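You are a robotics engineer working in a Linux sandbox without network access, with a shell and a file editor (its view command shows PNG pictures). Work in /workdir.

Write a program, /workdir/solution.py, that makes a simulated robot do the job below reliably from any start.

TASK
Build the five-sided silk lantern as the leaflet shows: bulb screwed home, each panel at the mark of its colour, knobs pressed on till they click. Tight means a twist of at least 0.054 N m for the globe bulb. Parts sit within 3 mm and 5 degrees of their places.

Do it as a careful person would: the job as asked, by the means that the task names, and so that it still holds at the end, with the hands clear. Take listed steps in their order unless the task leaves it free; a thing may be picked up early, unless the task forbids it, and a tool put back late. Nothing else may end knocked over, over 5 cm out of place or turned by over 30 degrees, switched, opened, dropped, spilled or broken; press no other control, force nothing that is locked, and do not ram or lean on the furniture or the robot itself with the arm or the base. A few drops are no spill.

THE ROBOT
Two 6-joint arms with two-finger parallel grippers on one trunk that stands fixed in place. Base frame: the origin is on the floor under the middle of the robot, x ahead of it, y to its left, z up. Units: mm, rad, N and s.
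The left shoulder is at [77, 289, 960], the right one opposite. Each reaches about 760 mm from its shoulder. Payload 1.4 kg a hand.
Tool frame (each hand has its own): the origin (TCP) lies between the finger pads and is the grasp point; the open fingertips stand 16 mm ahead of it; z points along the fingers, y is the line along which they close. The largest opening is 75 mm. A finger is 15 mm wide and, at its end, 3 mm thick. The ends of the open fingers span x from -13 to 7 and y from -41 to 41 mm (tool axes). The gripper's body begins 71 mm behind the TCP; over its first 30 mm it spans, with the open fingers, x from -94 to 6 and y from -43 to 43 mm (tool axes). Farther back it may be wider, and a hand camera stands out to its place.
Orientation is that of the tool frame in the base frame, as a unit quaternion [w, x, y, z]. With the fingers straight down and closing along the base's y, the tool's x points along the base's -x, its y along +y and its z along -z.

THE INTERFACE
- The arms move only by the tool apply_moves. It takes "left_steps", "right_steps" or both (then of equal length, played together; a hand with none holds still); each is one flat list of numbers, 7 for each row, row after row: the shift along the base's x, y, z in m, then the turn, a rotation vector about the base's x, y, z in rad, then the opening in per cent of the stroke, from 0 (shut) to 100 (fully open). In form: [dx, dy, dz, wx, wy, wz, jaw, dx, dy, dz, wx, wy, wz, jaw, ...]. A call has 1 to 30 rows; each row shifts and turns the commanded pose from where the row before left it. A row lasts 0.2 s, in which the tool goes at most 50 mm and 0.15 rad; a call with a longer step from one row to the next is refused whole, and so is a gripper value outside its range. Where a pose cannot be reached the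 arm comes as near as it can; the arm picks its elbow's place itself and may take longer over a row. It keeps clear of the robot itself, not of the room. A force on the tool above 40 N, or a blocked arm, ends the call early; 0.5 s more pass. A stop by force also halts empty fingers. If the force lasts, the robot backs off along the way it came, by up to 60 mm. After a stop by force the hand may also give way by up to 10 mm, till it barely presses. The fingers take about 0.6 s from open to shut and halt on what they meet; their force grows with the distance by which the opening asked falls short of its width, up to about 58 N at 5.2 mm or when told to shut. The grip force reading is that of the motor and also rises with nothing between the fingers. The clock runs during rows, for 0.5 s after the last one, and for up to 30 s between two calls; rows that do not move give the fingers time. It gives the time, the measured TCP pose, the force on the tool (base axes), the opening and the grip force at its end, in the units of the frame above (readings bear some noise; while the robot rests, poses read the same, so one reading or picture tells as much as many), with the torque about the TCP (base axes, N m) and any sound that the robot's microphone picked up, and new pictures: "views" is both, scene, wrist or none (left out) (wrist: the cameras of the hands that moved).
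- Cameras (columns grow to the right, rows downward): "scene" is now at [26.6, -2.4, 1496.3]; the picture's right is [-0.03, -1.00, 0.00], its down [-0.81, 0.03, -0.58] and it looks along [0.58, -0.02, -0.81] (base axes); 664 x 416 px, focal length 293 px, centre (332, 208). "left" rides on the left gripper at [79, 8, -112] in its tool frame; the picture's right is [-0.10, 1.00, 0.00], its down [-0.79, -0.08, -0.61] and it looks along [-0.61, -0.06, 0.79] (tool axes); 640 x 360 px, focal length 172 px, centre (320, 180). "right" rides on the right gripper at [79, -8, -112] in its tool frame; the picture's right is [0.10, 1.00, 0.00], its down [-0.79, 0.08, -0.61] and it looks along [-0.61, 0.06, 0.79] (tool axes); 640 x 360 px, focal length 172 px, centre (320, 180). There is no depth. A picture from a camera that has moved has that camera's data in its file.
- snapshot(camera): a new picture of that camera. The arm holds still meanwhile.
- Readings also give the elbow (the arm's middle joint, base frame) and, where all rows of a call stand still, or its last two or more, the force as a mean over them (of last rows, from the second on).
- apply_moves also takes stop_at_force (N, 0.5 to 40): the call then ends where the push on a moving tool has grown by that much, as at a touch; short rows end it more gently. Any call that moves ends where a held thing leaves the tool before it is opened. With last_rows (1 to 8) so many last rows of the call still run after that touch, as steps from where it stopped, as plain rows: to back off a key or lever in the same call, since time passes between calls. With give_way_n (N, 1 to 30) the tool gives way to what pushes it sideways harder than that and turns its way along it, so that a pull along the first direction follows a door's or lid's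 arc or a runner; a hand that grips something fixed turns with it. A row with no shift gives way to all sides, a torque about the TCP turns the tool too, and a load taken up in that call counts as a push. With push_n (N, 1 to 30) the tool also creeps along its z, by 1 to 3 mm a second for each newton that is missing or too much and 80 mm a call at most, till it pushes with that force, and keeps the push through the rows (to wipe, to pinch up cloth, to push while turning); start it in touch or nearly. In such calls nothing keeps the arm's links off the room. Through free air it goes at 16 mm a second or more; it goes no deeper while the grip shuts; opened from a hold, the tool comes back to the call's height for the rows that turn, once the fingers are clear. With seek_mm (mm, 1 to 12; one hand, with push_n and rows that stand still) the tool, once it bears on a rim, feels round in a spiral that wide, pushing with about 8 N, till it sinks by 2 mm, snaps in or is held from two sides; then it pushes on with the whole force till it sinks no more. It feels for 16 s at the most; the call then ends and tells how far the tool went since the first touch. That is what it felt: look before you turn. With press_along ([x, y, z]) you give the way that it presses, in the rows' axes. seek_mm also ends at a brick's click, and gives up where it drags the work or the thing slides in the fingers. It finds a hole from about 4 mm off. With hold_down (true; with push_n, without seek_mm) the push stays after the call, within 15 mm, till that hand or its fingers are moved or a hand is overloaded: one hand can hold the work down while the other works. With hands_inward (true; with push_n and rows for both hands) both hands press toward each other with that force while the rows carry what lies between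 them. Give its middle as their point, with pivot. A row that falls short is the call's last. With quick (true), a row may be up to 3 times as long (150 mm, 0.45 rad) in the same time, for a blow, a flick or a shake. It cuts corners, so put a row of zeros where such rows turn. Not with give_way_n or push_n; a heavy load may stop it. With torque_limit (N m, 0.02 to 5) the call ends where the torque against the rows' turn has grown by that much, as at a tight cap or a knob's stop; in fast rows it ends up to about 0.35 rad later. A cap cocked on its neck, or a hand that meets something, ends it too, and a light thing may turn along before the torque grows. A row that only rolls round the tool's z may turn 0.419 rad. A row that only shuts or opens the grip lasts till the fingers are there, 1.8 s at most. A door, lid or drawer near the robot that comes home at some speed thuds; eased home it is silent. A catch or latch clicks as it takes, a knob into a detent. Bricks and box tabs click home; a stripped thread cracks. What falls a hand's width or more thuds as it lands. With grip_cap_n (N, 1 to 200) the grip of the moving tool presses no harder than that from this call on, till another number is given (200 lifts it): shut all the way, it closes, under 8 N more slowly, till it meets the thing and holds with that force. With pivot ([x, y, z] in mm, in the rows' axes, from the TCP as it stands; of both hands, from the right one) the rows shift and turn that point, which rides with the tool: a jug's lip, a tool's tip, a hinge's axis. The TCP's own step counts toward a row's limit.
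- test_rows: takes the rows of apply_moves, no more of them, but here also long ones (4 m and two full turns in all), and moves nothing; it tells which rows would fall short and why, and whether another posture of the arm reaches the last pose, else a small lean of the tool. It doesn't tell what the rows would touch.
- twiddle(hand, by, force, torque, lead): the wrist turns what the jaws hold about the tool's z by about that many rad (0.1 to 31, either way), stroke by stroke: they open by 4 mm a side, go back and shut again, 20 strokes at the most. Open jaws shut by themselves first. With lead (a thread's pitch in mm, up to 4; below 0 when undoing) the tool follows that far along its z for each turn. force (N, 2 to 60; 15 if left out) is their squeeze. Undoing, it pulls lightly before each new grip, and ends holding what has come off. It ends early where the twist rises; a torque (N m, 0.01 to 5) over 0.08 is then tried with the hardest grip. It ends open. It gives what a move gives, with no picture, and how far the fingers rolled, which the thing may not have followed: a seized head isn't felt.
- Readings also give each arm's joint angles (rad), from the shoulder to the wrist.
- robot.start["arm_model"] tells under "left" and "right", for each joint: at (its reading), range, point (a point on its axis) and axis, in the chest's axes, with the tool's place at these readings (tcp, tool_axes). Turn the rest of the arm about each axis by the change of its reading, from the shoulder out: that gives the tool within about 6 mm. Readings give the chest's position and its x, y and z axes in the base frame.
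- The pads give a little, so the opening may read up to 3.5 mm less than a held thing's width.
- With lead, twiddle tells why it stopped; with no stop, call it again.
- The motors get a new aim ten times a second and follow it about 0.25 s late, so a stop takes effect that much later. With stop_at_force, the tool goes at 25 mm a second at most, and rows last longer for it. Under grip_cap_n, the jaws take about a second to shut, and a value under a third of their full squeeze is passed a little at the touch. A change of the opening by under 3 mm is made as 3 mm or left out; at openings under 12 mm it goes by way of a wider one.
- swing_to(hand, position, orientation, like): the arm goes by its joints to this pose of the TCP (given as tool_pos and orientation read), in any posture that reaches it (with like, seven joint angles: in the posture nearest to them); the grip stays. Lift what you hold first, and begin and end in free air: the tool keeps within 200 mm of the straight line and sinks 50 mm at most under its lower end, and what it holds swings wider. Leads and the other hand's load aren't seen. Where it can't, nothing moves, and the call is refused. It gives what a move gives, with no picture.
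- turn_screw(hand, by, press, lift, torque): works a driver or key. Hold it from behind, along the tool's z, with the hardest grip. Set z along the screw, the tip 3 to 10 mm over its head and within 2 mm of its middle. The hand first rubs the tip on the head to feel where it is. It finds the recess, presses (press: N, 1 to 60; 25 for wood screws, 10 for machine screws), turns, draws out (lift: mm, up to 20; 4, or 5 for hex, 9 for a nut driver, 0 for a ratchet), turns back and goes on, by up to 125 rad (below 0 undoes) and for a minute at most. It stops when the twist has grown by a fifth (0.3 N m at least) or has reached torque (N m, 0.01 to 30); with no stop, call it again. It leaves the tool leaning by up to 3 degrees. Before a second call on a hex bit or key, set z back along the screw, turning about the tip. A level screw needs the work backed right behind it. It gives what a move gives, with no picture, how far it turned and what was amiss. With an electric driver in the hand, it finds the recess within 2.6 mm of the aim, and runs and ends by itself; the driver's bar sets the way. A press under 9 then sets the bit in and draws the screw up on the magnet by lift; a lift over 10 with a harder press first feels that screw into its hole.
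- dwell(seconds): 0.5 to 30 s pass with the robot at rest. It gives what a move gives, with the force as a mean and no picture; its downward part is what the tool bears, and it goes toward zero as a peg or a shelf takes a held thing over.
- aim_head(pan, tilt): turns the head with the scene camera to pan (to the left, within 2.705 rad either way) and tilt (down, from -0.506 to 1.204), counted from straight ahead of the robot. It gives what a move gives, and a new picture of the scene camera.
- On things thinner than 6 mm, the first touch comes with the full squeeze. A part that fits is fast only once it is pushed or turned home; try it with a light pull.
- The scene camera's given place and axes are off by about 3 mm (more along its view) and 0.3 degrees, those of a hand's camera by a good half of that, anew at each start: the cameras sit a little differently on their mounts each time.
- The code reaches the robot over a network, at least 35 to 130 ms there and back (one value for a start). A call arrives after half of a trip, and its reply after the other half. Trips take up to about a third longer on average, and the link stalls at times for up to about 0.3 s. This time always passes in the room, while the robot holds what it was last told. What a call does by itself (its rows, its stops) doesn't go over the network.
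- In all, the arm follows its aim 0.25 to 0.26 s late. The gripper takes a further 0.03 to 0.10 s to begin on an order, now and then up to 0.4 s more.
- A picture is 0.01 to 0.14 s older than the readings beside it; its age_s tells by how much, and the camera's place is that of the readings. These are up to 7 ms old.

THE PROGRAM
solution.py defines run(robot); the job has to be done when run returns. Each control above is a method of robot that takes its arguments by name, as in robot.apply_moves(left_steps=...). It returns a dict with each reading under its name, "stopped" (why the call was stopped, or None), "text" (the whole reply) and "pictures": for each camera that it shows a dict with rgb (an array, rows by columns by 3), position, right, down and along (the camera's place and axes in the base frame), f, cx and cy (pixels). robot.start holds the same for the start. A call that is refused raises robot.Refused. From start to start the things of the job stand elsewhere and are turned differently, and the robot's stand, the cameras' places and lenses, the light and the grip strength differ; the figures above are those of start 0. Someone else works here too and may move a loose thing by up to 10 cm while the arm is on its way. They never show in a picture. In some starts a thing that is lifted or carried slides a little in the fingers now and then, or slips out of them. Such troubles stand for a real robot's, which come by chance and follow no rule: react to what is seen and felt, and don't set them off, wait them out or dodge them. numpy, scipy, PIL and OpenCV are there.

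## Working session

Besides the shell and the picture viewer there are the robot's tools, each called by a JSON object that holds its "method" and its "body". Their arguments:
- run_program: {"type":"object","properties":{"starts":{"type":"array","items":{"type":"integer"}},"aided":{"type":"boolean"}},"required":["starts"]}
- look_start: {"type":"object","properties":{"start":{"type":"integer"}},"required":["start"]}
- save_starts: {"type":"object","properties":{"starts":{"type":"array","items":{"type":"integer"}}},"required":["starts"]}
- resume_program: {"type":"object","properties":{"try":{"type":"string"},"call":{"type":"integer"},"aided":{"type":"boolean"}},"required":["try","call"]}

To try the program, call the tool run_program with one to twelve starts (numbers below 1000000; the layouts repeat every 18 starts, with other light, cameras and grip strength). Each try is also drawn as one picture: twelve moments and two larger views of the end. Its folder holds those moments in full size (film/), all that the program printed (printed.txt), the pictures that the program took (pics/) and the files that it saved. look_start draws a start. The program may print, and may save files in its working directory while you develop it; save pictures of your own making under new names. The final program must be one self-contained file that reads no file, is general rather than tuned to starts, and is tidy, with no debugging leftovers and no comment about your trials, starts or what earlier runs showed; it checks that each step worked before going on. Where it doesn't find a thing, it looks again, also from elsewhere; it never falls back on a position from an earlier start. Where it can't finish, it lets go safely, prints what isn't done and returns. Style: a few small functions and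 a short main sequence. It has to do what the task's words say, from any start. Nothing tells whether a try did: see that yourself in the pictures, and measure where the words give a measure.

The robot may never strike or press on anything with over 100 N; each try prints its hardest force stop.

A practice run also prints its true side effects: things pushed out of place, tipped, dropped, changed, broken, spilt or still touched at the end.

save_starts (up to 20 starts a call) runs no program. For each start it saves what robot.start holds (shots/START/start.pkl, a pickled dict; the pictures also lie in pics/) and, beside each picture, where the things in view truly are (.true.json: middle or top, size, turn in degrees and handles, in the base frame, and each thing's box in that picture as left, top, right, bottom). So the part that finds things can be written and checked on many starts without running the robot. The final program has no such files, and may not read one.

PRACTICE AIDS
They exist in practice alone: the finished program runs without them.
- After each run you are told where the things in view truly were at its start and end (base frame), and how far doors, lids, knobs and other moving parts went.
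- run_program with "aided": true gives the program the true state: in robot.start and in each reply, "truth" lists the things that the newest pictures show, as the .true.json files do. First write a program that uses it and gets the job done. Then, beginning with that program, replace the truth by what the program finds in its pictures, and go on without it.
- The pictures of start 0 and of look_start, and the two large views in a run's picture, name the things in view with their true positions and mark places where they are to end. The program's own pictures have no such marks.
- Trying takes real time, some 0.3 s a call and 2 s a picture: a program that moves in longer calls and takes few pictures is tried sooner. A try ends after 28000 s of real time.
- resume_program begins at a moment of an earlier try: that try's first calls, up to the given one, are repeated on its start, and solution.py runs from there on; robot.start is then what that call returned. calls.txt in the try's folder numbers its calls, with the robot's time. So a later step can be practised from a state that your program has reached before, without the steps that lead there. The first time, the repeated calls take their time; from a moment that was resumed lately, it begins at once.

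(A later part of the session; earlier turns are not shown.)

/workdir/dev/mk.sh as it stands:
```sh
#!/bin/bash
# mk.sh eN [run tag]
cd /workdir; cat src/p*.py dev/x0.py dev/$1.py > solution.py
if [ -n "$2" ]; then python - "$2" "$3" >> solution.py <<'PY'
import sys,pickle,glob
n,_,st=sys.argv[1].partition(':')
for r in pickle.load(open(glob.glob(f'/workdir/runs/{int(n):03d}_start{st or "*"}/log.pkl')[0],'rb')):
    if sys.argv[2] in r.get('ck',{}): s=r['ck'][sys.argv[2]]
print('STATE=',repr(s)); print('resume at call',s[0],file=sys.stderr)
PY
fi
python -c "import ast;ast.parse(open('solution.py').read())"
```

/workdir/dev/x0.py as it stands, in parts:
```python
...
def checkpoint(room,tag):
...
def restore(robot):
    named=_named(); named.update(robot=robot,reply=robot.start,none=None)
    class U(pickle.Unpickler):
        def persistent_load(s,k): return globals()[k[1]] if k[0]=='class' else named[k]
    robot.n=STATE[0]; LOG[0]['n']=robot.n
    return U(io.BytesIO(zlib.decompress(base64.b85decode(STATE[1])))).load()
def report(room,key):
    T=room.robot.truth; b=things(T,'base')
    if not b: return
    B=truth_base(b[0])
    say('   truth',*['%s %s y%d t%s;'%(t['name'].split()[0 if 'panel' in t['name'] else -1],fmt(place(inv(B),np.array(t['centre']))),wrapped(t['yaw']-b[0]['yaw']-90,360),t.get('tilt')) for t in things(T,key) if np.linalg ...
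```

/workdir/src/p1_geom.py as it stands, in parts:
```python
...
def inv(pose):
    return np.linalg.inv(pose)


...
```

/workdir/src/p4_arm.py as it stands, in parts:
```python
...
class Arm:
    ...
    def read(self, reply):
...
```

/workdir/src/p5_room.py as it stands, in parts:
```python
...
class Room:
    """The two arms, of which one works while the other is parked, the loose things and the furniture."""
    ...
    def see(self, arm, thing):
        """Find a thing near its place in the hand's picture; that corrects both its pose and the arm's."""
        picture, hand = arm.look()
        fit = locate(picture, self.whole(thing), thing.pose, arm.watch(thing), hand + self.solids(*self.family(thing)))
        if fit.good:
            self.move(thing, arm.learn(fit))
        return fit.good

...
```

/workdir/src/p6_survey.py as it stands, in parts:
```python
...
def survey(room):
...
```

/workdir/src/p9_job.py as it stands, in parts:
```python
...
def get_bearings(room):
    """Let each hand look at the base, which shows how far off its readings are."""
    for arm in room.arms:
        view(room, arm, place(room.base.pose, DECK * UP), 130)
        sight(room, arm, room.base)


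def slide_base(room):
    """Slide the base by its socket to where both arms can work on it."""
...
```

```bash
cd /workdir && cat src/p7_plan.py src/p8_skills.py src/p9_job.py
```

```text
# ---------------------------------------------------------------- choosing an arm and a grasp

STAND_OFF, HOVER, DETOUR = 55.0, 28.0, 2.5
Move = namedtuple("Move", "cost arm grasp start end")


def holding_costs(room, arm, part, pose, lift):
    """How awkward it is to take or leave a part at a pose, for each of its like turns and each grasp."""
    kind = part.kind
    tools = pose @ kind.turns[:, None] @ kind.grasps
    costs = np.zeros(tools.shape[:2])
    for poses, opening, most in ((raised(tools, lift), kind.width, np.inf), (tools, kind.opening, np.inf),
                                 (tools, kind.width, np.inf), (tools @ shift(z=-STAND_OFF), kind.opening, np.inf),
                                 (raised(tools, lift + 20), kind.width, 3.0)):
        fair = np.isfinite(costs)
        costs[fair] += np.minimum(room.cost(arm, poses[fair], opening, [part]), most) / 4
    return costs


def best_move(room, part, start, end, entry=0.0):
    """The least awkward way to take a part from one pose to another in one grasp."""
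    moves, kind = [], part.kind
    for arm in room.arms:
        picks, puts = holding_costs(room, arm, part, start, kind.lift), holding_costs(room, arm, part, end, entry + 8)
        costs = picks.min(0) + puts.min(0)
        k = costs.argmin()
        moves.append(Move(costs[k], arm, kind.grasps[k], start @ kind.turns[picks[:, k].argmin()],
                          end @ kind.turns[puts[:, k].argmin()]))
    return min(moves, key=lambda move: move.cost)


def stops(room, part):
    """Poses in which a part can be left to be taken anew: turned where it stands, or where both arms reach it."""
    if part.on:
        return [part.pose @ turn(2, rad(angle)) for angle in (-90, -60, 60, 90) if part.kind is POSTS]
    points = box_corners(range(230, 520, 20), range(-160, 300, 20), [TABLE])
    points = points[table_gaps(room, points, [part]) > np.ptp(part.shape.corners) / 2 + 25]
    points = sorted(points, key=lambda point: np.linalg.norm(point - shoulder(-1)))[:6:3]
    rest = shift(*-part.pose[:3, 3] * [1, 1, 0]) @ part.pose
    middle = place(rest, np.mean(part.shape.corners, 0))
    return [upright((*point[:2], 0), rad(yaw)) @ shift(*-middle[:2]) @ rest
            for point in points for yaw in range(0, 360, 60 if part.kind is BULBS else 360)]


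def next_move(room, part, seat):
    """The move to the seat if one grasp will do, else the move to a stop on the way."""
    direct = best_move(room, part, part.pose, seat, part.kind.entry)
    ways = [(direct.cost, direct)]
    for stop in stops(room, part) if direct.cost > DETOUR + 1 else []:
        first = best_move(room, part, part.pose, stop)
        ways.append((DETOUR + first.cost + best_move(room, part, stop, seat, part.kind.entry).cost, first))
    cost, move = min(ways, key=lambda way: way[0])
    if cost == np.inf:
        raise Setback("no grasp takes the %s to its place" % part.name)
    return move, move is direct


def work_place(room):
    """Where the base can be slid to so that the right arm reaches all its sides and the left all its corners."""
    here = room.base.pose[:3, 3]
    points = np.r_[[here], box_corners(range(280, 560, 8), range(-220, 120, 8), [TABLE])]
    right, left = (np.linalg.norm(points[:, :2] - shoulder(side)[:2], axis=1) for side in (-1, 1))
    costs = np.maximum(right - 345, 0) + 0.7 * np.maximum(left - 510, 0) + 0.1 * np.linalg.norm(points - here, axis=1)
    for point in points[costs.argsort()]:
        facing = heading(shoulder(-1) - point) - heading(room.base.pose[:3, 0])
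        swing = min((wrapped(facing + rad(angle), FIFTH) for angle in (-27, 27)), key=abs)
        poses = [nudged(room.base.pose, share * np.r_[point - here, 0, 0, swing]) for share in (0.4, 0.7, 1.0)]
        rim = place(np.array(poses), np.vstack([np.linspace(*polygon(5, 106)[[k - 1, k]], 9) for k in range(5)]))
        if np.all(table_gaps(room, rim, [room.base]).min(1) > [4, 8, 12]):
            return poses[-1]
    return room.base.pose


# ---------------------------------------------------------------- handling the parts

def sight(room, arm, thing):
    if not room.see(arm, thing):
        raise Setback("the %s is not where it was" % thing.name)


def view(room, arm, point, distance, yaws=range(0, 360, 15)):
    """Take a hand to where its camera looks down on a point."""
    tools = hand_poses(point, yaws, range(0, 41, 10)) @ shift(z=-distance)
    room.go(arm, tools[room.cost(arm, tools, arm.opening, care=20.0).argmin()])


def close_in(room, arm, part, grasp):
    """Bring the open hand to a grasp, given in the part's frame, looking at the part on the way."""
    slant = np.array([part.pose @ grasp @ shift(y=45 * sign * (part.kind is SILKS), z=-STAND_OFF) for sign in (-1, 1)])
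    room.go(arm, slant[room.cost(arm, slant, part.kind.opening).argmin()], part.kind.opening)
    for distance in (32.0, 0.0):
        for thing in filter(None, (part.on, part)):
            if thing is part or distance:
                sight(room, arm, thing)
        goal = part.pose @ grasp @ shift(z=-distance)
        arm.glide(goal, 12 if distance else 6)
        arm.settle(goal, 1.5 if distance else 1.0)


def take(room, part, move):
    arm, kind = move.arm, part.kind
    part.pose = move.start
    close_in(room, arm, part, move.grasp)
    error = twist_to(np.eye(4), inv(part.pose @ move.grasp) @ arm.pose)
    arm.grip(0, grip_cap_n=kind.squeeze)
    if abs(arm.opening - kind.width) > 2.5:
        raise Setback("the fingers missed the %s" % part.name)
    arm.held, arm.grasp = part, inv(move.grasp @ nudged(np.eye(4), error * [1, 0, 1, 0, 1, 0]))
    arm.hold = arm.grasp


def let_go(arm):
    part = arm.held
    part.pose, arm.held = arm.pose @ arm.hold, None
    arm.grip(part.kind.opening)
    arm.glide(arm.pose @ shift(z=-STAND_OFF))


def lift(room, arm):
    arm.glide(raised(arm.pose, arm.held.kind.lift), 10)
    arm.held.on = None
    check_hold(room, arm)


def check_hold(room, arm):
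    if abs(arm.opening - arm.held.kind.width) > 3 or not room.see_held(arm):
        raise Setback("the %s slipped" % arm.held.name)


def height(arm, seat):
    return place(inv(seat), (arm.pose @ arm.hold)[:3, 3])[2]


def insert(arm, seat, entry):
    """Lower the held part into its seat, stirring where it catches."""
    tip, stuck = place(arm.hold, arm.held.kind.tip * UP), 0
    arm.settle(raised(seat, height(arm, seat)) @ inv(arm.hold), 0.7, tip)
    while height(arm, seat) > 2.5:
        if stuck == 3:
            raise Setback("the %s does not go in" % arm.held.name)
        entering = height(arm, seat) > entry - 5
        aim = max(height(arm, seat) - (6 if entering else 30), -1)
        arm.glide(raised(seat, aim) @ inv(arm.hold), 3 if entering else 6)
        before = height(arm, seat)
        if before > max(aim + 3, 2.5):
            arm.stir(raised(seat, before) @ inv(arm.hold), tip, 2 + 1.2 * stuck, rad(1 + stuck), 3)
            stuck += height(arm, seat) > before - 2


def put(room, arm, host, at, entry):
    """Carry the held part to a pose in the host's frame, or in the room's if there is no host, and set it in."""
    def tool(up, aside=0.0):
        return raised((host.pose if host else np.eye(4)) @ at, entry + up) @ shift(y=aside) @ inv(arm.hold)

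    hovers = np.array([tool(HOVER)] + [tool(up, aside) for up in (HOVER, 19, 10) for aside in (-22, 22)])
    room.go(arm, hovers[np.argmin(room.cost(arm, hovers, arm.opening) + [0, 1, 1, 2, 2, 3, 3])])
    for up in (9, 4):
        check_hold(room, arm)
        if host:
            sight(room, arm, host)
        arm.glide(tool(up), 6)
        arm.settle(tool(up), 1.2)
    insert(arm, tool(-entry) @ arm.hold, entry)


def swivel(arm, end):
    """Turn the held part where it stands."""
    arm.glide(raised(end, 1.5) @ inv(arm.hold), 20)
    arm.settle(raised(end, 1.5) @ inv(arm.hold), 1.0)


def bring(room, part, host, at):
    """Take a part to its seat on the host, leaving it once on the way if need be; the hand keeps hold of it."""
    for _ in range(3):
        move, direct = next_move(room, part, host.pose @ at)
        arm, end = move.arm, inv(host.pose) @ move.end
        take(room, part, move)
        if direct:
            lift(room, arm)
            put(room, arm, host, end, part.kind.entry)
            return arm
        if part.on:
            swivel(arm, move.end)
        else:
            lift(room, arm)
            put(room, arm, None, move.end, 0.0)
        let_go(arm)
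    raise Setback("the %s cannot be taken to its place" % part.name)


def leave(room, arm, host, play):
    """Let go of a part that is in its seat, and see that it stays there."""
    part = arm.held
    let_go(arm)
    part.on, part.play = host, play
    sight(room, arm, part)


# ---------------------------------------------------------------- the steps of the leaflet

SEATED = (0.7, 0.7, 1.0, 1.2, 1.2, 0.5)


def get_bearings(room):
    """Let each hand look at the base, which shows how far off its readings are."""
    for arm in room.arms:
        view(room, arm, place(room.base.pose, DECK * UP), 130)
        sight(room, arm, room.base)


def slide_base(room):
    """Slide the base by its socket to where both arms can work on it."""
    base, goal = room.base, work_place(room)
    if np.abs(twist_to(base.pose, goal) * [1, 1, 0, 0, 0, 170]).max() < 15:
        return
    move = best_move(room, base, base.pose, goal)
    take(room, base, move)
    for _ in range(3):
        move.arm.glide(goal @ inv(move.arm.hold), 8, push=-8.0)
    move.arm.bear(0.0)
    let_go(move.arm)
    base.pose, base.play = upright((*base.pose[:2, 3], TABLE), heading(base.pose[:3, 0])), LOOSE
    sight(room, move.arm, base)
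    base.play = FIRM


def set_bulb(room):
    arm = bring(room, room.bulb, room.base, shift(z=BULB_CAUGHT))
    arm.bear(2.0)
    arm.bear(0.0)
    leave(room, arm, room.base, SEATED)


def screw_bulb(room):
    """Turn the bulb stroke by stroke, with a grip so light that it slips before the thread could strip."""
    bulb, arm = room.bulb, room.right
    middle = heading(bulb.pose[:3, 3] - shoulder(arm.side))

    def tool(angle):
        return hand_pose(place(room.base.pose, (BULB_CAUGHT - 2 + GLOBE_HEIGHT) * UP), middle + rad(angle))

    room.go(arm, raised(tool(0), STAND_OFF), BULBS.opening)
    sight(room, arm, room.base)
    arm.glide(tool(0), 8)
    for stroke in range(8):
        arm.follow([arm.posture(tool(angle)) for angle in range(-80 * (stroke > 0), 81, 16)])
        arm.settle(tool(80), 1.0)
        arm.grip(0, grip_cap_n=8 if stroke < 6 else 12)
        twists = []
        for angle in range(80, -80, -16):
            arm.follow([arm.posture(tool(angle - part)) for part in (5, 11, 16)], rest=2)
            twists.append(arm.twist)
            if len(twists) > 1 and min(twists[-2:]) > 0.09:
                arm.grip(BULBS.opening)
                arm.glide(raised(arm.pose, STAND_OFF))
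                bulb.pose = room.base.pose @ shift(z=BULB_HOME)
                return sight(room, arm, bulb)
        arm.grip(BULBS.opening)
    raise Setback("the bulb does not get tight")


def set_post(room):
    """Set the next post of the rack into the farthest empty hole."""
    post = next(post for post in room.posts if post.on is not room.base)
    empty = [corner(k) for k in range(5) if not occupied(room, room.base.pose @ corner(k))]
    at = max(empty, key=lambda at: np.linalg.norm((room.base.pose @ at)[:3, 3] - shoulder(-1)))
    arm = bring(room, post, room.base, at)
    arm.bear(3.0)
    arm.bear(0.0)
    leave(room, arm, room.base, SEATED)


def occupied(room, seat):
    return any(np.linalg.norm(thing.pose[:3, 3] - seat[:3, 3]) < 6 for thing in room.things if thing.on)


def read_colours(room):
    rack = room.panels[0].on
    yaw = math.degrees(heading(rack.pose[:3, 0]))
    view(room, room.right, place(rack.pose, (0, 110, 110)), 60, [yaw - 60, yaw - 45, yaw - 30])


def set_panel(room):
    panel = next(panel for panel in room.panels if panel.on is not room.base)
    arm = bring(room, panel, room.base, side(room.marks.index(panel.name.split()[0])))
    arm.bear(3.0)
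    arm.bear(0.0)
    leave(room, arm, room.base, SEATED)


def set_ring(room):
    arm = bring(room, room.ring, room.base, shift(z=DECK + POST_HEIGHT))
    arm.bear(3.0)
    arm.bear(0.0)
    leave(room, arm, room.base, SEATED)


def set_knob(room):
    knob = min((knob for knob in room.knobs if knob.on is None), key=lambda knob: np.linalg.norm(knob.pose[:3, 3] - shoulder(1)))
    empty = [shift(*point) for point in polygon(5, HOLE_RADIUS, RING_HEIGHT) if not occupied(room, room.ring.pose @ shift(*point))]
    at = max(empty, key=lambda at: np.linalg.norm((room.ring.pose @ at)[:3, 3] - shoulder(1)))
    arm = bring(room, knob, room.ring, at)
    leave(room, arm, room.ring, SEATED)
```

```bash
cd /workdir && cat dev/x0.py dev/e16.py dev/ov.py dev/util.py dev/a41.py dev/a44.py dev/a33.py
```

```text
# ---- experiment helpers
import pickle,io,base64,zlib,time,traceback
np.set_printoptions(precision=1,suppress=True,linewidth=200)
LOG=[]; CUR={}
DEG=np.array([1,1,1,57.3,57.3,57.3])
def fmt(v): return '['+' '.join('%.1f'%x for x in v)+']'
def say(*a): print(CUR['robot'].n,*a)
class Rec:
    """robot wrapper that logs"""
    def __init__(s,robot): s._r=robot; s.start=robot.start; s.Refused=robot.Refused; s.n=0; s.truth=robot.start.get('truth'); LOG.append(dict(robot.start,call='start',n=0)); CUR['robot']=s
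    def __getattr__(s,k):
        f=getattr(s._r,k)
        def g(**kw):
            r=f(**kw); s.n+=1
            if r.get('truth'): s.truth=r['truth']
            e=dict(r,call=k,n=s.n,kw={a:b for a,b in kw.items() if 'steps' not in a})
            e['pictures']={c:dict(p,rgb=cv2.imencode('.png',np.asarray(p['rgb'],np.uint8))[1]) for c,p in r['pictures'].items()}
            LOG.append(e)
            extra=[l for l in r['text'].split('\n') if l and not l.startswith(('time','left_','right_','chest','head','left joints','right joints'))]
            if r.get('stopped') or (extra and k not in('snapshot','aim_head')): print('  [%d %s]'%(s.n,k),r.get('stopped') or '',*extra)
            return r
        return g
def things(T,name): return [t for t in T or [] if name in t['name']]
def truth_base(t): return upright(t['centre'],rad(t['yaw']+90))@shift(-10.13,0,-30)
def save(): pickle.dump(LOG,open('log.pkl','wb'))
def guard(f):
    def run(robot):
        try: f(Rec(robot))
        except Exception: print(traceback.format_exc()[-1500:])
        finally: save()
    return run
_locate=locate
def locate(picture,shape,expected,cov,others=(),*a,**k):
    f=_locate(picture,shape,expected,cov,others,*a,**k); CUR['fit']=(f,picture,shape,expected,others); return f
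def _logfit(tag,own=None):
    f,pic,shape,E,oth=CUR['fit']; e=next(r for r in reversed(LOG) if r['pictures'])
    e.setdefault('fits',[]).append((tag,pic.pixels(shape.outline(f.pose,pic.eye,oth)[0]),pic.pixels(shape.outline(E,pic.eye,oth)[0]))); e['cam']=pic.pose.copy(); e.setdefault('poses',[]).append((tag,f.pose,E))
    d=twist_to(E,f.pose) if own is None else twist_to(inv(own)@E,inv(own)@f.pose)
    say('   ',tag,'%d/%.2f'%(f.count,f.share),fmt(d*DEG),'' if f.good else 'BAD')
_see,_held=Room.see,Room.see_held
def see(s,arm,thing,*a,**k):
    r=_see(s,arm,thing,*a,**k); _logfit(arm.name[0]+' see '+thing.name); return r
def see_held(s,arm,*a,**k):
    r=_held(s,arm,*a,**k); _logfit(arm.name[0]+' held '+arm.held.name,arm.pose); return r
Room.see,Room.see_held=see,see_held
def wrap(name,before=None,after=None,owner=None):
    f=getattr(owner,name) if owner else globals()[name]
    def g(*a,**k):
        if before: before(*a,**k)
        r=f(*a,**k)
        if after: after(r,*a,**k)
        return r
    setattr(owner,name,g) if owner else globals().__setitem__(name,g)
lean=lambda P: round(math.degrees(math.acos(np.clip(-P[2,2],-1,1))))
wrap('take',lambda room,part,m: say('TAKE',part.name,m.arm.name,'cost %.1f'%m.cost,'lean',lean(m.start@m.grasp),lean(m.end@m.grasp),fmt(m.start[:3,3])),lambda r,room,part,m: say('  gripped',m.arm.opening,fmt(twist_to(inv(m.grasp),m.arm.hold)*DEG),'F',fmt(m.arm.force)))
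def relp(arm,seat,tag):
    t=twist_to(np.eye(4),inv(seat)@arm.pose@arm.hold)*DEG; say('  ',tag,fmt(t),'F',fmt(seat[:3,:3].T@arm.force),'o',arm.opening); return t[2]
wrap('insert',lambda arm,seat,*a,**k: (CUR.__setitem__('seat',seat),relp(arm,seat,'over')))
def _rel(tag): return lambda r,arm,*a,**k: relp(arm,CUR['seat'],tag) if arm.held and CUR.get('seat') is not None else None
wrap('glide',None,_rel('glide'),Arm); wrap('stir',None,_rel('STIR'),Arm); wrap('bear',None,_rel('bear'),Arm)
wrap('let_go',lambda *a,**k: CUR.__setitem__('seat',None))
def _named():
    out={k:v for k,v in globals().items() if isinstance(v,(Shape,Kind))}
    for k,v in list(globals().items()):
        if isinstance(v,dict) and k.isupper() and k!='CUR': out.update({(k,c):s for c,s in v.items() if isinstance(s,Shape)})
    return out
def checkpoint(room,tag):
    names={id(v):k for k,v in _named().items()}; names[id(room.robot)]='robot'
    if LOG[-1]['call']=='snapshot': room.left.read(room.robot.dwell(seconds=0.5))
    class P(pickle.Pickler):
        def persistent_id(s,o):
            if isinstance(o,type) and o.__name__ in globals() and globals()[o.__name__] is o and o.__module__==Room.__module__: return ('class',o.__name__)
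            if isinstance(o,dict) and 'pictures' in o: return 'reply'
            if isinstance(o,Picture): return 'none'
            return names.get(id(o))
    buf=io.BytesIO(); P(buf).dump(room); LOG[-1].setdefault('ck',{})[tag]=(room.robot.n,base64.b85encode(zlib.compress(buf.getvalue()))); say('CHECKPOINT',tag)
def restore(robot):
    named=_named(); named.update(robot=robot,reply=robot.start,none=None)
    class U(pickle.Unpickler):
        def persistent_load(s,k): return globals()[k[1]] if k[0]=='class' else named[k]
    robot.n=STATE[0]; LOG[0]['n']=robot.n
    return U(io.BytesIO(zlib.decompress(base64.b85decode(STATE[1])))).load()
def report(room,key):
    T=room.robot.truth; b=things(T,'base')
    if not b: return
    B=truth_base(b[0])
    say('   truth',*['%s %s y%d t%s;'%(t['name'].split()[0 if 'panel' in t['name'] else -1],fmt(place(inv(B),np.array(t['centre']))),wrapped(t['yaw']-b[0]['yaw']-90,360),t.get('tilt')) for t in things(T,key) if np.linalg.norm(np.array(t['centre'][:2])-B[:2,3])<110])
@guard
def run(robot):
    room=Room(robot); survey(room); checkpoint(room,'survey')
    get_bearings(room); slide_base(room); checkpoint(room,'base')
    set_bulb(room); report(room,'bulb'); checkpoint(room,'bulb')
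    screw_bulb(room); report(room,'bulb'); checkpoint(room,'screwed')
    for k in range(5): set_post(room); report(room,'post'); checkpoint(room,'post%d'%k)
    for k in range(5): set_panel(room); report(room,'panel'); checkpoint(room,'panel%d'%k)
    set_ring(room); report(room,'ring'); checkpoint(room,'ring')
from util import *
# ov.py run[:start] cols scale box|- call[n|e]...   n: no overlay, e: expected too
Lg=load(sys.argv[1]); box=None if sys.argv[4]=='-' else [int(x) for x in sys.argv[4].split(',')]; sc=int(sys.argv[3]); ims=[]
for c in sys.argv[5:]:
    r=[r for r in Lg if r.get('n',0)<=int(c.rstrip('ne')) and r['pictures']][-1]; rgb=cv2.imdecode(list(r['pictures'].values())[0]['rgb'],1)
    im=cv2.resize((255*(rgb[:,:,::-1]/255.)**.75).astype(np.uint8),None,fx=sc,fy=sc,interpolation=cv2.INTER_CUBIC)
    for k,(n,px,ex) in enumerate(r.get('fits',[]) if 'n' not in c else []):
        for P,col in ([(ex,(255,255,255))] if 'e' in c else [])+[(px,[(0,255,0),(0,0,255),(255,255,0),(255,0,255)][k%4])]:
            for u in P:
                if np.all(np.abs(u)<5000): cv2.circle(im,tuple(((u+.5)*sc*8-4).astype(int)),6,col,-1,cv2.LINE_AA,3)
    if box: im=im[box[1]*sc:box[3]*sc,box[0]*sc:box[2]*sc].copy()
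    cv2.putText(im,str(r['n']),(5,15),0,.5,(0,255,255)); ims.append(im)
sheet(ims,int(sys.argv[2]))
import sys,glob,pickle,os,json,time
_src=''.join(open(f).read() for f in sorted(glob.glob('/workdir/src/p*.py')))
exec(compile(_src,'src','exec'))
np.set_printoptions(precision=2,suppress=True,linewidth=180)
def overlay(pic,items,sc=3,box=None,gamma=0.7,rad=6):
    im=cv2.resize((255*(pic.rgb[:,:,::-1]/255.)**gamma).astype(np.uint8),None,fx=sc,fy=sc,interpolation=cv2.INTER_CUBIC)
    for k,P in enumerate(items):
        if isinstance(P,tuple): P=P[0].outline(P[1],pic.eye,P[2] if len(P)>2 else ())[0]
        for u in pic.pixels(np.array(P,float).reshape(-1,3)):
            if np.all(np.abs(u)<5000): cv2.circle(im,tuple(((u+.5)*sc*8-4).astype(int)),rad,[(0,255,0),(0,0,255),(255,255,0),(255,0,255)][k%4],-1,cv2.LINE_AA,3)
    if box is not None: box=[int(max(b,0)) for b in box]; im=im[box[1]*sc:box[3]*sc,box[0]*sc:box[2]*sc]
    return im
def sheet(ims,cols,name='/workdir/tmp/a.png'):
    H=max(i.shape[0] for i in ims); W=max(i.shape[1] for i in ims); rows=(len(ims)+cols-1)//cols
    g=np.zeros((rows*H,cols*W,3),np.uint8)
    for k,i in enumerate(ims): g[k//cols*H:k//cols*H+i.shape[0],k%cols*W:k%cols*W+i.shape[1]]=i
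    cv2.imwrite(name,g)
def load(n):
    n,_,s=str(n).partition(':'); return pickle.load(open(glob.glob(f'/workdir/runs/{int(n):03d}_start{s or "*"}/log.pkl')[0],'rb'))
def truth_base(t): return upright(t['centre'],rad(t['yaw']+90))@shift(-10.13,0,-30)
def shots(n):
    out=[]
    last={}
    for r in load(n):
        last.update({k:v for k,v in r.items() if k.endswith('opening')})
        if 'cam' in r:
            p=Picture(r['pictures'][r['arm']]); p.pose=r['cam']; p.r=r; p.tool=r['tool']; p.occ=gripper_shape(last[r['arm']+'_opening']).solids(r['tool'],1.0); out.append(p)
    return out
def fitparams(fn,par,views,free,reaches=(3,2,1.5,1.5,1.2,1.2),sig=(3,3,3,2,2,2),verbose=True):
    """views: list of [pic, pose, others]; poses are refitted (weak prior); par dict; free names"""
    n=len(free); exp=[v[1].copy() for v in views]
    for reach in reaches:
        H=np.eye(n)*1e-2; g=np.zeros(n); keepers=[]; tot=0; ok=0; ss=0
        S=fn(**par); Sd=[fn(**{**par,k:par[k]+1e-3}) for k in free]
        for v,e in zip(views,exp):
            pic,P,oth=v; pts,tan,lay=S.outline(P,pic.eye,oth); px,nr=pic.outward(pts,tan); keep=pic.contains(px)
            D=[]
            for s in Sd:
                p2=s.outline(P,pic.eye,oth)[0]
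                if len(p2)!=len(pts):
                    from scipy.spatial import cKDTree; p2=p2[cKDTree(p2).query(pts)[1]]
                D.append((((pic.pixels(p2)-px)*nr).sum(1)/1e-3).clip(-20,20))
            D=np.array(D).T[keep]
            f=Fit.__new__(Fit); f.pose=P; A,gap,ql=f.measure(pic,oth,S,reach)
            w=(ql>0.08)/(1+(gap/(0.4*reach))**2)**2/0.25
            pr=np.linalg.inv(spread(sig)); Hpp=A.T*w@A+pr; bp=A.T@(w*gap)+pr@twist_to(P,e); Hpd=A.T*w@D
            Hi=np.linalg.inv(Hpp); H+=D.T*w@D-Hpd.T@Hi@Hpd; g+=D.T@(w*gap)-Hpd.T@Hi@bp; keepers.append((Hi,bp,Hpd))
            good=(ql>0.08)&(np.abs(gap)<0.6); tot+=len(gap); ok+=good.sum(); ss+=(gap[good]**2).sum()
        d=np.linalg.solve(H,g)
        for k,x in zip(free,d): par[k]+=x
        for v,(Hi,bp,Hpd) in zip(views,keepers): v[1]=nudged(v[1],Hi@(bp-Hpd@d))
    if verbose: print({k:(round(float(par[k]),2),round(float(s),2)) for k,s in zip(free,np.sqrt(np.diag(np.linalg.inv(H))))},ok,tot,round((ss/max(ok,1))**.5,2))
    return par
def probe(pic,pts):
    px=pic.pixels(np.array(pts,float)).round().astype(int); return np.array(tones(cv2.blur(pic.rgb,(3,3))[px[:,1],px[:,0]])).T

if os.path.exists('/workdir/tmp/a.png'): os.remove('/workdir/tmp/a.png')
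from a33 import *
def desc(m):
    l=lambda P: '%d'%round(math.degrees(math.acos(np.clip(-(P@m.grasp)[2,2],-1,1))))
    return '%s%.1f(%s>%s)'%(m.arm.name[0],m.cost,l(m.start),l(m.end))
def sim(room,part,host,at):
    out=''
    for _ in range(3):
        try: m,d=next_move(room,part,host.pose@at)
        except Setback: out+='FAIL'; break
        out+=desc(m); part.pose=m.end
        if d: break
        out+='+'
    part.on=host; part.pose=host.pose@at; return out
for s in map(int,sys.argv[1:]):
    t=time.time(); room=saved_room(s); B=room.base; goal=work_place(room); m=best_move(room,B,B.pose,goal); tw=twist_to(B.pose,goal)
    o=['%d base %s moved %d/%d rR %d rL %d %s'%(s,goal[:2,3].round(),np.linalg.norm(tw[:3]),math.degrees(tw[5]),np.linalg.norm(goal[:2,3]-[60,-300]),np.linalg.norm(goal[:2,3]-[60,300]),desc(m))]; B.pose=goal
    o.append('bulb '+sim(room,room.bulb,B,shift(z=BULB_CAUGHT)))
    far=lambda ats,host,sd: sorted(ats,key=lambda at:-np.linalg.norm((host.pose@at)[:3,3]-shoulder(sd)))
    o.append('\n   posts '+' '.join(sim(room,p,B,at) for p,at in zip(room.posts,far([corner(k) for k in range(5)],B,-1))))
    o.append('\n   pan '+' '.join(sim(room,p,B,side(room.marks.index(p.name.split()[0]))) for p in room.panels))
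    o.append('ring '+sim(room,room.ring,B,shift(z=DECK+POST_HEIGHT)))
    ks=sorted(room.knobs,key=lambda k:np.linalg.norm(k.pose[:3,3]-shoulder(1)))
    o.append('\n   knobs '+' '.join(sim(room,p,room.ring,at) for p,at in zip(ks,far([shift(*p) for p in polygon(5,HOLE_RADIUS,10)],room.ring,1))))
    print(*o,'%ds'%(time.time()-t),flush=True)
from a33 import *
for s in range(18):
    room=saved_room(s); B=room.base; B.pose=work_place(room)
    try:
        m,d=next_move(room,room.bulb,B.pose@shift(z=BULB_CAUGHT)); T=m.start@m.grasp; a=m.arm
        print(s,a.name,'%.1f'%m.cost,d,'pick z',T[:3,2],'put z',(m.end@m.grasp)[:3,2],'clear %.0f'%room.clearance(a,a.posture(T)[None],54,but=[room.bulb])[0],'dir %d'%math.degrees(heading(room.bulb.pose[:3,2])))
    except Setback as e: print(s,e)
from util import *
import util
class Fake:
    Refused=Exception
    def __init__(s,f):
        s.L=pickle.load(open(f,'rb')); s.start=s.L[0]; s.r=next(r for r in s.L if r['call']=='aim_head')
    def aim_head(s,**k): return s.r
def fake_room(f):
    room=Room(Fake(f)); room.parked={'left','right'}; return room
def saved_room(s):
    room=fake_room(f'/workdir/runs/021_start{s}/log.pkl'); d=pickle.load(open(f'/workdir/tmp/room{s}.pkl','rb')); room.leaflet=d['leaflet']; room.table=d['table']; room.furniture+=[Thing('leaflet',LEAFLET_STAND,room.leaflet),Thing("furniture", furniture_shape(), room.table)]; stock(room)
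    for t,(n,P) in zip(room.things,d['things']):
        t.name,t.pose=n,P
        if n.endswith(' panel'): t.shape=PANELS[n.split()[0]]
    room.marks=d['marks']; return room
if __name__=='__main__':
  ims=[]; _bf=util.best_fit
  def bf(*a,**k):
    f=_bf(*a,**k); sh.append('%.2f'%(f[1])); return f
  util.best_fit=bf
  for s in map(int,sys.argv[2:]):
    room=fake_room(glob.glob(f'/workdir/runs/{int(sys.argv[1]):03d}_start{s}/log.pkl')[0]); t=time.time(); sh=[]; survey(room); T=room.robot.r['truth']
    room.leaflet=room.furniture[1].pose; pickle.dump(dict(leaflet=room.leaflet,table=room.table,things=[(t.name,t.pose) for t in room.things],marks=room.marks),open(f'/workdir/tmp/room{s}.pkl','wb'))
    out=[]
    for th in room.things:
        c={'base':[10.13,0,30],'ring':[0,0,5],'bulb':[0,0,32.5],'post':[0,0,58],'knob':[0,0,10]}.get(th.name,[0,0,55])
        key=th.name.split()[0] if 'rack' not in th.name else 'xx'; tt=[x for x in T if key in x['name'] and (key!='bulb' or 'globe' in x['name'])]
        if tt and key not in('post','knob','ring'):
            d=min(np.linalg.norm(place(th.pose@r,np.array(c,float))[:2]-x['centre'][:2]) for x in tt for r in (spins(5) if key=='base' else spins(1))); out.append('%s%.0f'%(key[0:2],d))
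    tb=truth_base([x for x in T if 'base' in x['name']][0]); k0=round((heading(tb[:3,0])-heading(room.base.pose[:3,0]))/FIFTH)
    print(s,' '.join(sh),'|',' '.join(out),''.join(room.marks[(k+k0)%5][0] for k in range(5)),'%.0fs'%(time.time()-t))
    p=Picture(room.robot.r['pictures']['scene']); c=p.pixels(place(room.leaflet,np.array([-180.,-200,0])))
    ims.append(overlay(p,[(th.shape,th.pose,room.solids(th)) for th in room.things],2,(c[0]-130,c[1]-70,c[0]+130,c[1]+90),rad=4))
  sheet(ims,3,'/workdir/tmp/a%s.png'%sys.argv[2])
```

```bash
cd /workdir && dev/mk.sh e16 && (OMP_NUM_THREADS=1 sh -c 'cd dev && python a44.py' > tmp/a44.txt 2>&1 &) ; echo ok
```

```text
ok
```

{"method": "run_program", "body": {"starts": [1], "aided": true}}

```text
start 1: the program ran to its end; ended at 96 s after 38 calls; force stops 0; side effects: ln bulb is still touched; picture: runs/024_start1/film.png
truly, at the start (base frame, mm): lantern base middle [378.0, -112.0, 770.0], turned 84.0 degrees; grooved post middle [456.0, -280.0, 816.0], turned 172.0 degrees; blue silk panel middle [306.0, -347.0, 801.0], turned 12.0 degrees; grooved post middle [449.0, -324.0, 816.0], turned 172.0 degrees; red silk panel middle [322.0, -422.0, 801.0], turned 12.0 degrees; grooved post middle [442.0, -369.0, 816.0], turned 172.0 degrees; yellow silk panel middle [299.0, -316.0, 801.0], turned 12.0 degrees; grooved post middle [436.0, -413.0, 816.0], turned 172.0 degrees; green silk panel middle [314.0, -387.0, 801.0], turned 12.0 degrees; grooved post middle [429.0, -458.0, 816.0], turned 172.0 degrees; purple silk panel middle [329.0, -453.0, 801.0], turned 12.0 degrees; five-sided crown ring middle [386.0, 137.0, 745.0], turned -102.0 degrees; globe bulb middle [391.0, 316.0, 756.0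], turned 115.0 degrees; brass ball knob middle [189.0, -122.0, 750.0], turned -76.0 degrees; brass ball knob middle [241.0, 152.0, 750.0], turned -52.0 degrees; brass ball knob middle [236.0, 61.0, 750.0], turned -118.0 degrees
truly, at the end (base frame, mm): lantern base middle [360.0, -108.0, 770.0], turned 72.0 degrees; grooved post middle [456.0, -280.0, 816.0], turned 172.0 degrees; blue silk panel middle [306.0, -347.0, 801.0], turned 12.0 degrees; grooved post middle [449.0, -324.0, 816.0], turned 172.0 degrees; red silk panel middle [322.0, -422.0, 801.0], turned 12.0 degrees; grooved post middle [442.0, -369.0, 816.0], turned 172.0 degrees; yellow silk panel middle [299.0, -316.0, 801.0], turned 12.0 degrees; grooved post middle [436.0, -413.0, 816.0], turned 172.0 degrees; green silk panel middle [314.0, -387.0, 801.0], turned 12.0 degrees; grooved post middle [429.0, -458.0, 816.0], turned 172.0 degrees; purple silk panel middle [329.0, -453.0, 801.0], turned 12.0 degrees; five-sided crown ring middle [386.0, 137.0, 745.0], turned -102.0 degrees; globe bulb middle [368.0, -105.0, 854.0], turned 78.0 degrees; brass ball knob middle [189.0, -122.0, 750.0], turned -76.0 degrees; brass ball knob middle [241.0, 152.0, 750.0], turned -52.0 degrees; brass ball knob middle [236.0, 61.0, 750.0], turned -118.0 degrees
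5 CHECKPOINT survey
7     l see base 322/0.96 [10.7 -12.6 10.7 -1.8 -4.6 -0.8] 
10     r see base 312/0.92 [-6.4 -8.2 -2.4 -1.8 2.6 -3.7] 
10 TAKE base right cost 0.0 lean 0 0 [386.7 -119.6 740.7]
12     r see base 272/0.92 [-0.7 1.0 0.5 -0.2 -0.0 0.1] 
14     r see base 263/0.92 [1.0 1.3 1.0 0.1 -0.1 0.1] 
17   gripped 32.5 [-0.2 -0.0 -1.3 -0.0 0.1 -0.0] F [1.0 0.1 1.3]
24     r see base 268/0.91 [-1.3 0.7 -0.0 0.1 0.1 -5.4] 
25 CHECKPOINT base
25 TAKE bulb left cost 0.7 lean 24 50 [359.2 319.0 745.6]
28     l see bulb 40/0.87 [-4.9 7.5 -1.4 -0.1 0.3 -9.9] 
31     l see bulb 29/0.59 [1.7 0.2 -0.0 -0.1 -0.2 0.7] 
34   gripped 38.7 [-0.8 -0.0 1.4 -0.0 0.1 -0.0] F [0.0 -0.1 1.2]
36     l held bulb 24/0.57 [0.3 0.1 0.2 -0.4 -0.5 0.8] 
38     l held bulb 20/0.47 [0.6 -0.3 -0.8 0.3 0.1 -0.4] BAD
Traceback (most recent call last):
  File "solution.py", line 1286, in run
    try: f(Rec(robot))
         ~^^^^^^^^^^^^
  File "solution.py", line 1350, in run
    set_bulb(room); report(room,'bulb'); checkpoint(room,'bulb')
    ~~~~~~~~^^^^^^
  File "solution.py", line 1183, in set_bulb
    arm = bring(room, room.bulb, room.base, shift(z=BULB_CAUGHT))
  File "solution.py", line 1135, in bring
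    put(room, arm, host, end, part.kind.entry)
    ~~~^^^^^^^^^^^^^^^^^^^^^^^^^^^^^^^^^^^^^^^
  File "solution.py", line 1113, in put
    check_hold(room, arm)
    ~~~~~~~~~~^^^^^^^^^^^
  File "solution.py", line 1082, in check_hold
    raise Setback("the %s slipped" % arm.held.name)
<run_path>.Setback: the bulb slipped
```

```bash
cd /workdir/dev && cat ../tmp/a44.txt; python ov.py 24 3 3 220,100,440,300 28 31 36 38 36n 38n
```

```text
0 left 0.8 True pick z [ 0.26  0.48 -0.84] put z [ 0.69 -0.33 -0.64] clear 8 dir -73
1 left 0.7 True pick z [-0.25  0.33 -0.91] put z [ 0.11 -0.76 -0.64] clear 9 dir -24
2 left 0.9 True pick z [ 0.18  0.76 -0.63] put z [-0.12 -0.32 -0.94] clear 8 dir -109
3 left 0.6 True pick z [ 0.3  -0.41 -0.86] put z [-0.08 -0.64 -0.77] clear 13 dir 126
4 left 2.3 True pick z [ 0.67  0.08 -0.74] put z [ 0.82 -0.45 -0.34] clear 4 dir 105
5 no grasp takes the bulb to its place
6 left 0.6 True pick z [-0.32  0.14 -0.94] put z [ 0.18 -0.74 -0.64] clear 12 dir -24
7 left 0.6 True pick z [ 0.06  0.5  -0.86] put z [-0.33 -0.55 -0.77] clear 21 dir -96
8 left 0.8 True pick z [ 0.17  0.24 -0.96] put z [-0.31 -0.81 -0.5 ] clear 14 dir -174
9 left 0.8 True pick z [ 0.34  0.42 -0.84] put z [ 0.19 -0.74 -0.64] clear 7 dir -84
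10 left 0.6 True pick z [ 0.46 -0.22 -0.86] put z [ 0.59  0.26 -0.77] clear 11 dir 153
11 left 0.6 True pick z [ 0.15  0.48 -0.86] put z [ 0.56 -0.32 -0.77] clear 9 dir -107
12 left 0.9 True pick z [ 0.28  0.09 -0.96] put z [-0.51 -0.7  -0.5 ] clear 8 dir 148
13 left 1.0 True pick z [-0.54  0.31 -0.78] put z [-0.04 -0.64 -0.77] clear 6 dir -60
14 left 0.8 True pick z [-0.25  0.33 -0.91] put z [ 0.19 -0.74 -0.64] clear 7 dir -24
15 left 0.8 True pick z [-0.18 -0.04 -0.98] put z [-0.   -0.87 -0.5 ] clear 21 dir 12
16 left 0.6 True pick z [ 0.51  0.   -0.86] put z [-0.24 -0.6  -0.77] clear 17 dir -179
17 no grasp takes the bulb to its place
```

View /workdir/tmp/a.png

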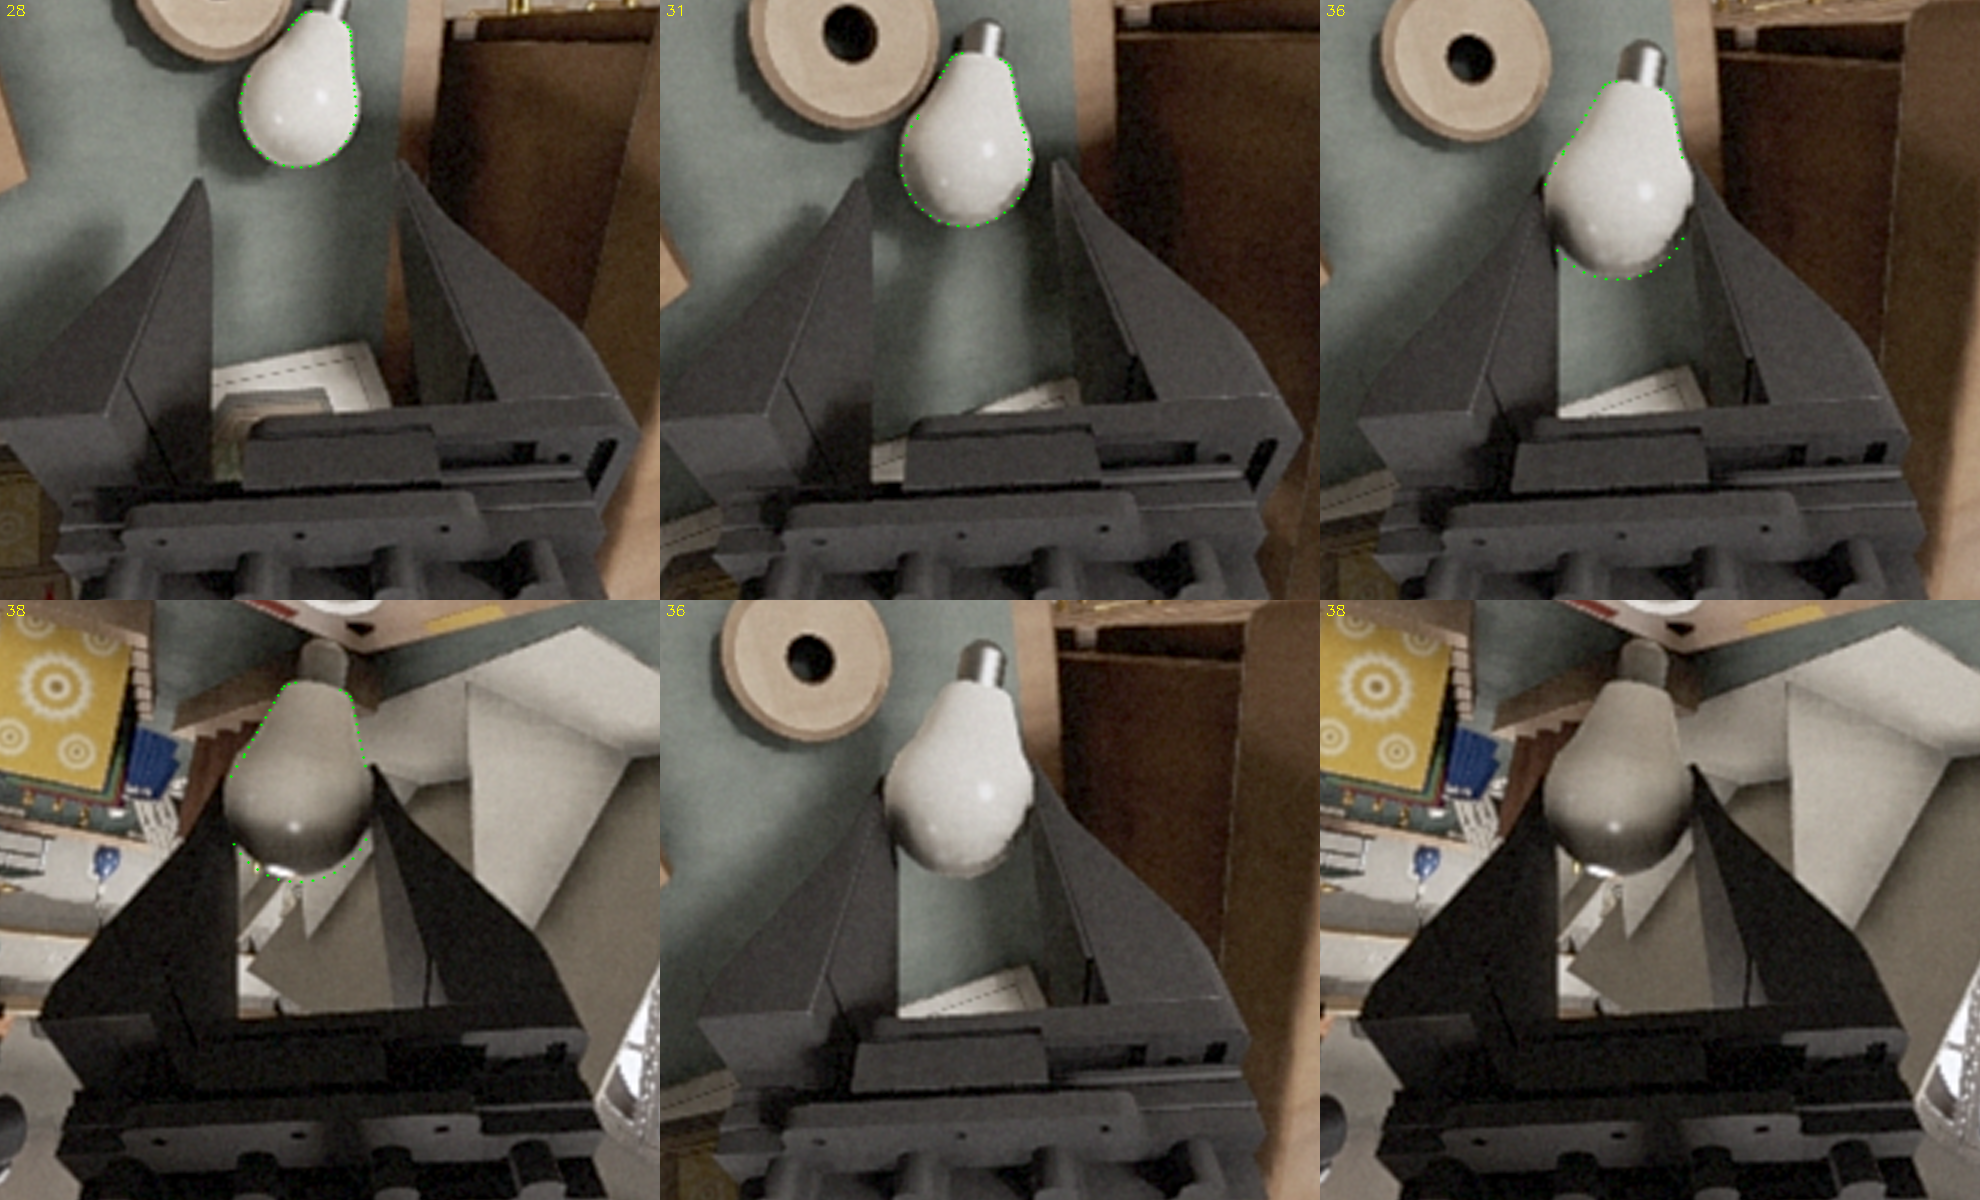

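```bash
cd /workdir && python - <<'E'
import re
p='src/p5_room.py'; s=open(p).read()
s=s.replace("""        if fit.good:
            arm.hold = inv(arm.pose) @ fit.pose
        return fit.good""","""        if fit.share > 0.35:
            arm.hold = inv(arm.pose) @ fit.pose
        return fit.share > 0.35""")
open(p,'w').write(s)
E
cat > dev/e17.py <<'E'
STEPS=[('base',lambda room:(get_bearings(room),slide_base(room))),('bulb',set_bulb),('screwed',screw_bulb)]+[('post%d'%k,set_post) for k in range(5)]+[('panel%d'%k,set_panel) for k in range(5)]+[('ring',set_ring)]
@guard
def run(robot):
    if 'STATE' in globals(): room=restore(robot)
    else: room=Room(robot); survey(room); room.done=0; checkpoint(room,'survey')
    for k in range(getattr(room,'done',1),len(STEPS)):
        tag,f=STEPS[k]; f(room); room.done=k+1; report(room,{'screwed':'bulb'}.get(tag,tag.rstrip('01234'))); checkpoint(room,tag)
E
dev/mk.sh e17 24 base
```

```text
resume at call 25
```

{"method": "resume_program", "body": {"try": "024_start1", "call": 25, "aided": true}}

```text
start 1: the program ran to its end; ended at 97 s after 14 calls; force stops 0; side effects: ln bulb is still touched; picture: runs/025_start1/film.png
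truly, at the start (base frame, mm): lantern base middle [378.0, -112.0, 770.0], turned 84.0 degrees; grooved post middle [456.0, -280.0, 816.0], turned 172.0 degrees; blue silk panel middle [306.0, -347.0, 801.0], turned 12.0 degrees; grooved post middle [449.0, -324.0, 816.0], turned 172.0 degrees; red silk panel middle [322.0, -422.0, 801.0], turned 12.0 degrees; grooved post middle [442.0, -369.0, 816.0], turned 172.0 degrees; yellow silk panel middle [299.0, -316.0, 801.0], turned 12.0 degrees; grooved post middle [436.0, -413.0, 816.0], turned 172.0 degrees; green silk panel middle [314.0, -387.0, 801.0], turned 12.0 degrees; grooved post middle [429.0, -458.0, 816.0], turned 172.0 degrees; purple silk panel middle [329.0, -453.0, 801.0], turned 12.0 degrees; five-sided crown ring middle [386.0, 137.0, 745.0], turned -102.0 degrees; globe bulb middle [391.0, 316.0, 756.0], turned 115.0 degrees; brass ball knob middle [189.0, -122.0, 750.0], turned -76.0 degrees; brass ball knob middle [241.0, 152.0, 750.0], turned -52.0 degrees; brass ball knob middle [236.0, 61.0, 750.0], turned -118.0 degrees
truly, at the end (base frame, mm): lantern base middle [360.0, -108.0, 770.0], turned 72.0 degrees; grooved post middle [456.0, -280.0, 816.0], turned 172.0 degrees; blue silk panel middle [306.0, -347.0, 801.0], turned 12.0 degrees; grooved post middle [449.0, -324.0, 816.0], turned 172.0 degrees; red silk panel middle [322.0, -422.0, 801.0], turned 12.0 degrees; grooved post middle [442.0, -369.0, 816.0], turned 172.0 degrees; yellow silk panel middle [299.0, -316.0, 801.0], turned 12.0 degrees; grooved post middle [436.0, -413.0, 816.0], turned 172.0 degrees; green silk panel middle [314.0, -387.0, 801.0], turned 12.0 degrees; grooved post middle [429.0, -458.0, 816.0],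 turned 172.0 degrees; purple silk panel middle [329.0, -453.0, 801.0], turned 12.0 degrees; five-sided crown ring middle [386.0, 137.0, 745.0], turned -102.0 degrees; globe bulb middle [369.0, -103.0, 856.0], turned 79.0 degrees; brass ball knob middle [189.0, -122.0, 750.0], turned -76.0 degrees; brass ball knob middle [241.0, 152.0, 750.0], turned -52.0 degrees; brass ball knob middle [236.0, 61.0, 750.0], turned -118.0 degrees
25 TAKE bulb left cost 0.7 lean 24 50 [359.2 319.0 745.6]
28     l see bulb 40/0.87 [-4.5 7.4 -1.4 -0.1 0.3 -9.9] 
32     l see bulb 29/0.60 [1.0 0.1 -0.2 -0.0 -0.1 0.6] 
35   gripped 38.9 [-1.3 0.0 1.3 0.0 -0.3 -0.0] F [-0.6 -0.2 0.9]
37     l held bulb 24/0.59 [-2.6 -0.0 0.6 -0.1 -1.4 0.5] 
39     l held bulb 14/0.34 [-2.0 -0.4 0.6 0.3 -0.7 -0.0] BAD
Traceback (most recent call last):
  File "solution.py", line 1286, in run
    try: f(Rec(robot))
         ~^^^^^^^^^^^^
  File "solution.py", line 1352, in run
    tag,f=STEPS[k]; f(room); room.done=k+1; report(room,{'screwed':'bulb'}.get(tag,tag.rstrip('01234'))); checkpoint(room,tag)
                    ~^^^^^^
  File "solution.py", line 1183, in set_bulb
    arm = bring(room, room.bulb, room.base, shift(z=BULB_CAUGHT))
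  File "solution.py", line 1135, in bring
    put(room, arm, host, end, part.kind.entry)
    ~~~^^^^^^^^^^^^^^^^^^^^^^^^^^^^^^^^^^^^^^^
  File "solution.py", line 1113, in put
    check_hold(room, arm)
    ~~~~~~~~~~^^^^^^^^^^^
  File "solution.py", line 1082, in check_hold
    raise Setback("the %s slipped" % arm.held.name)
<run_path>.Setback: the bulb slipped
```

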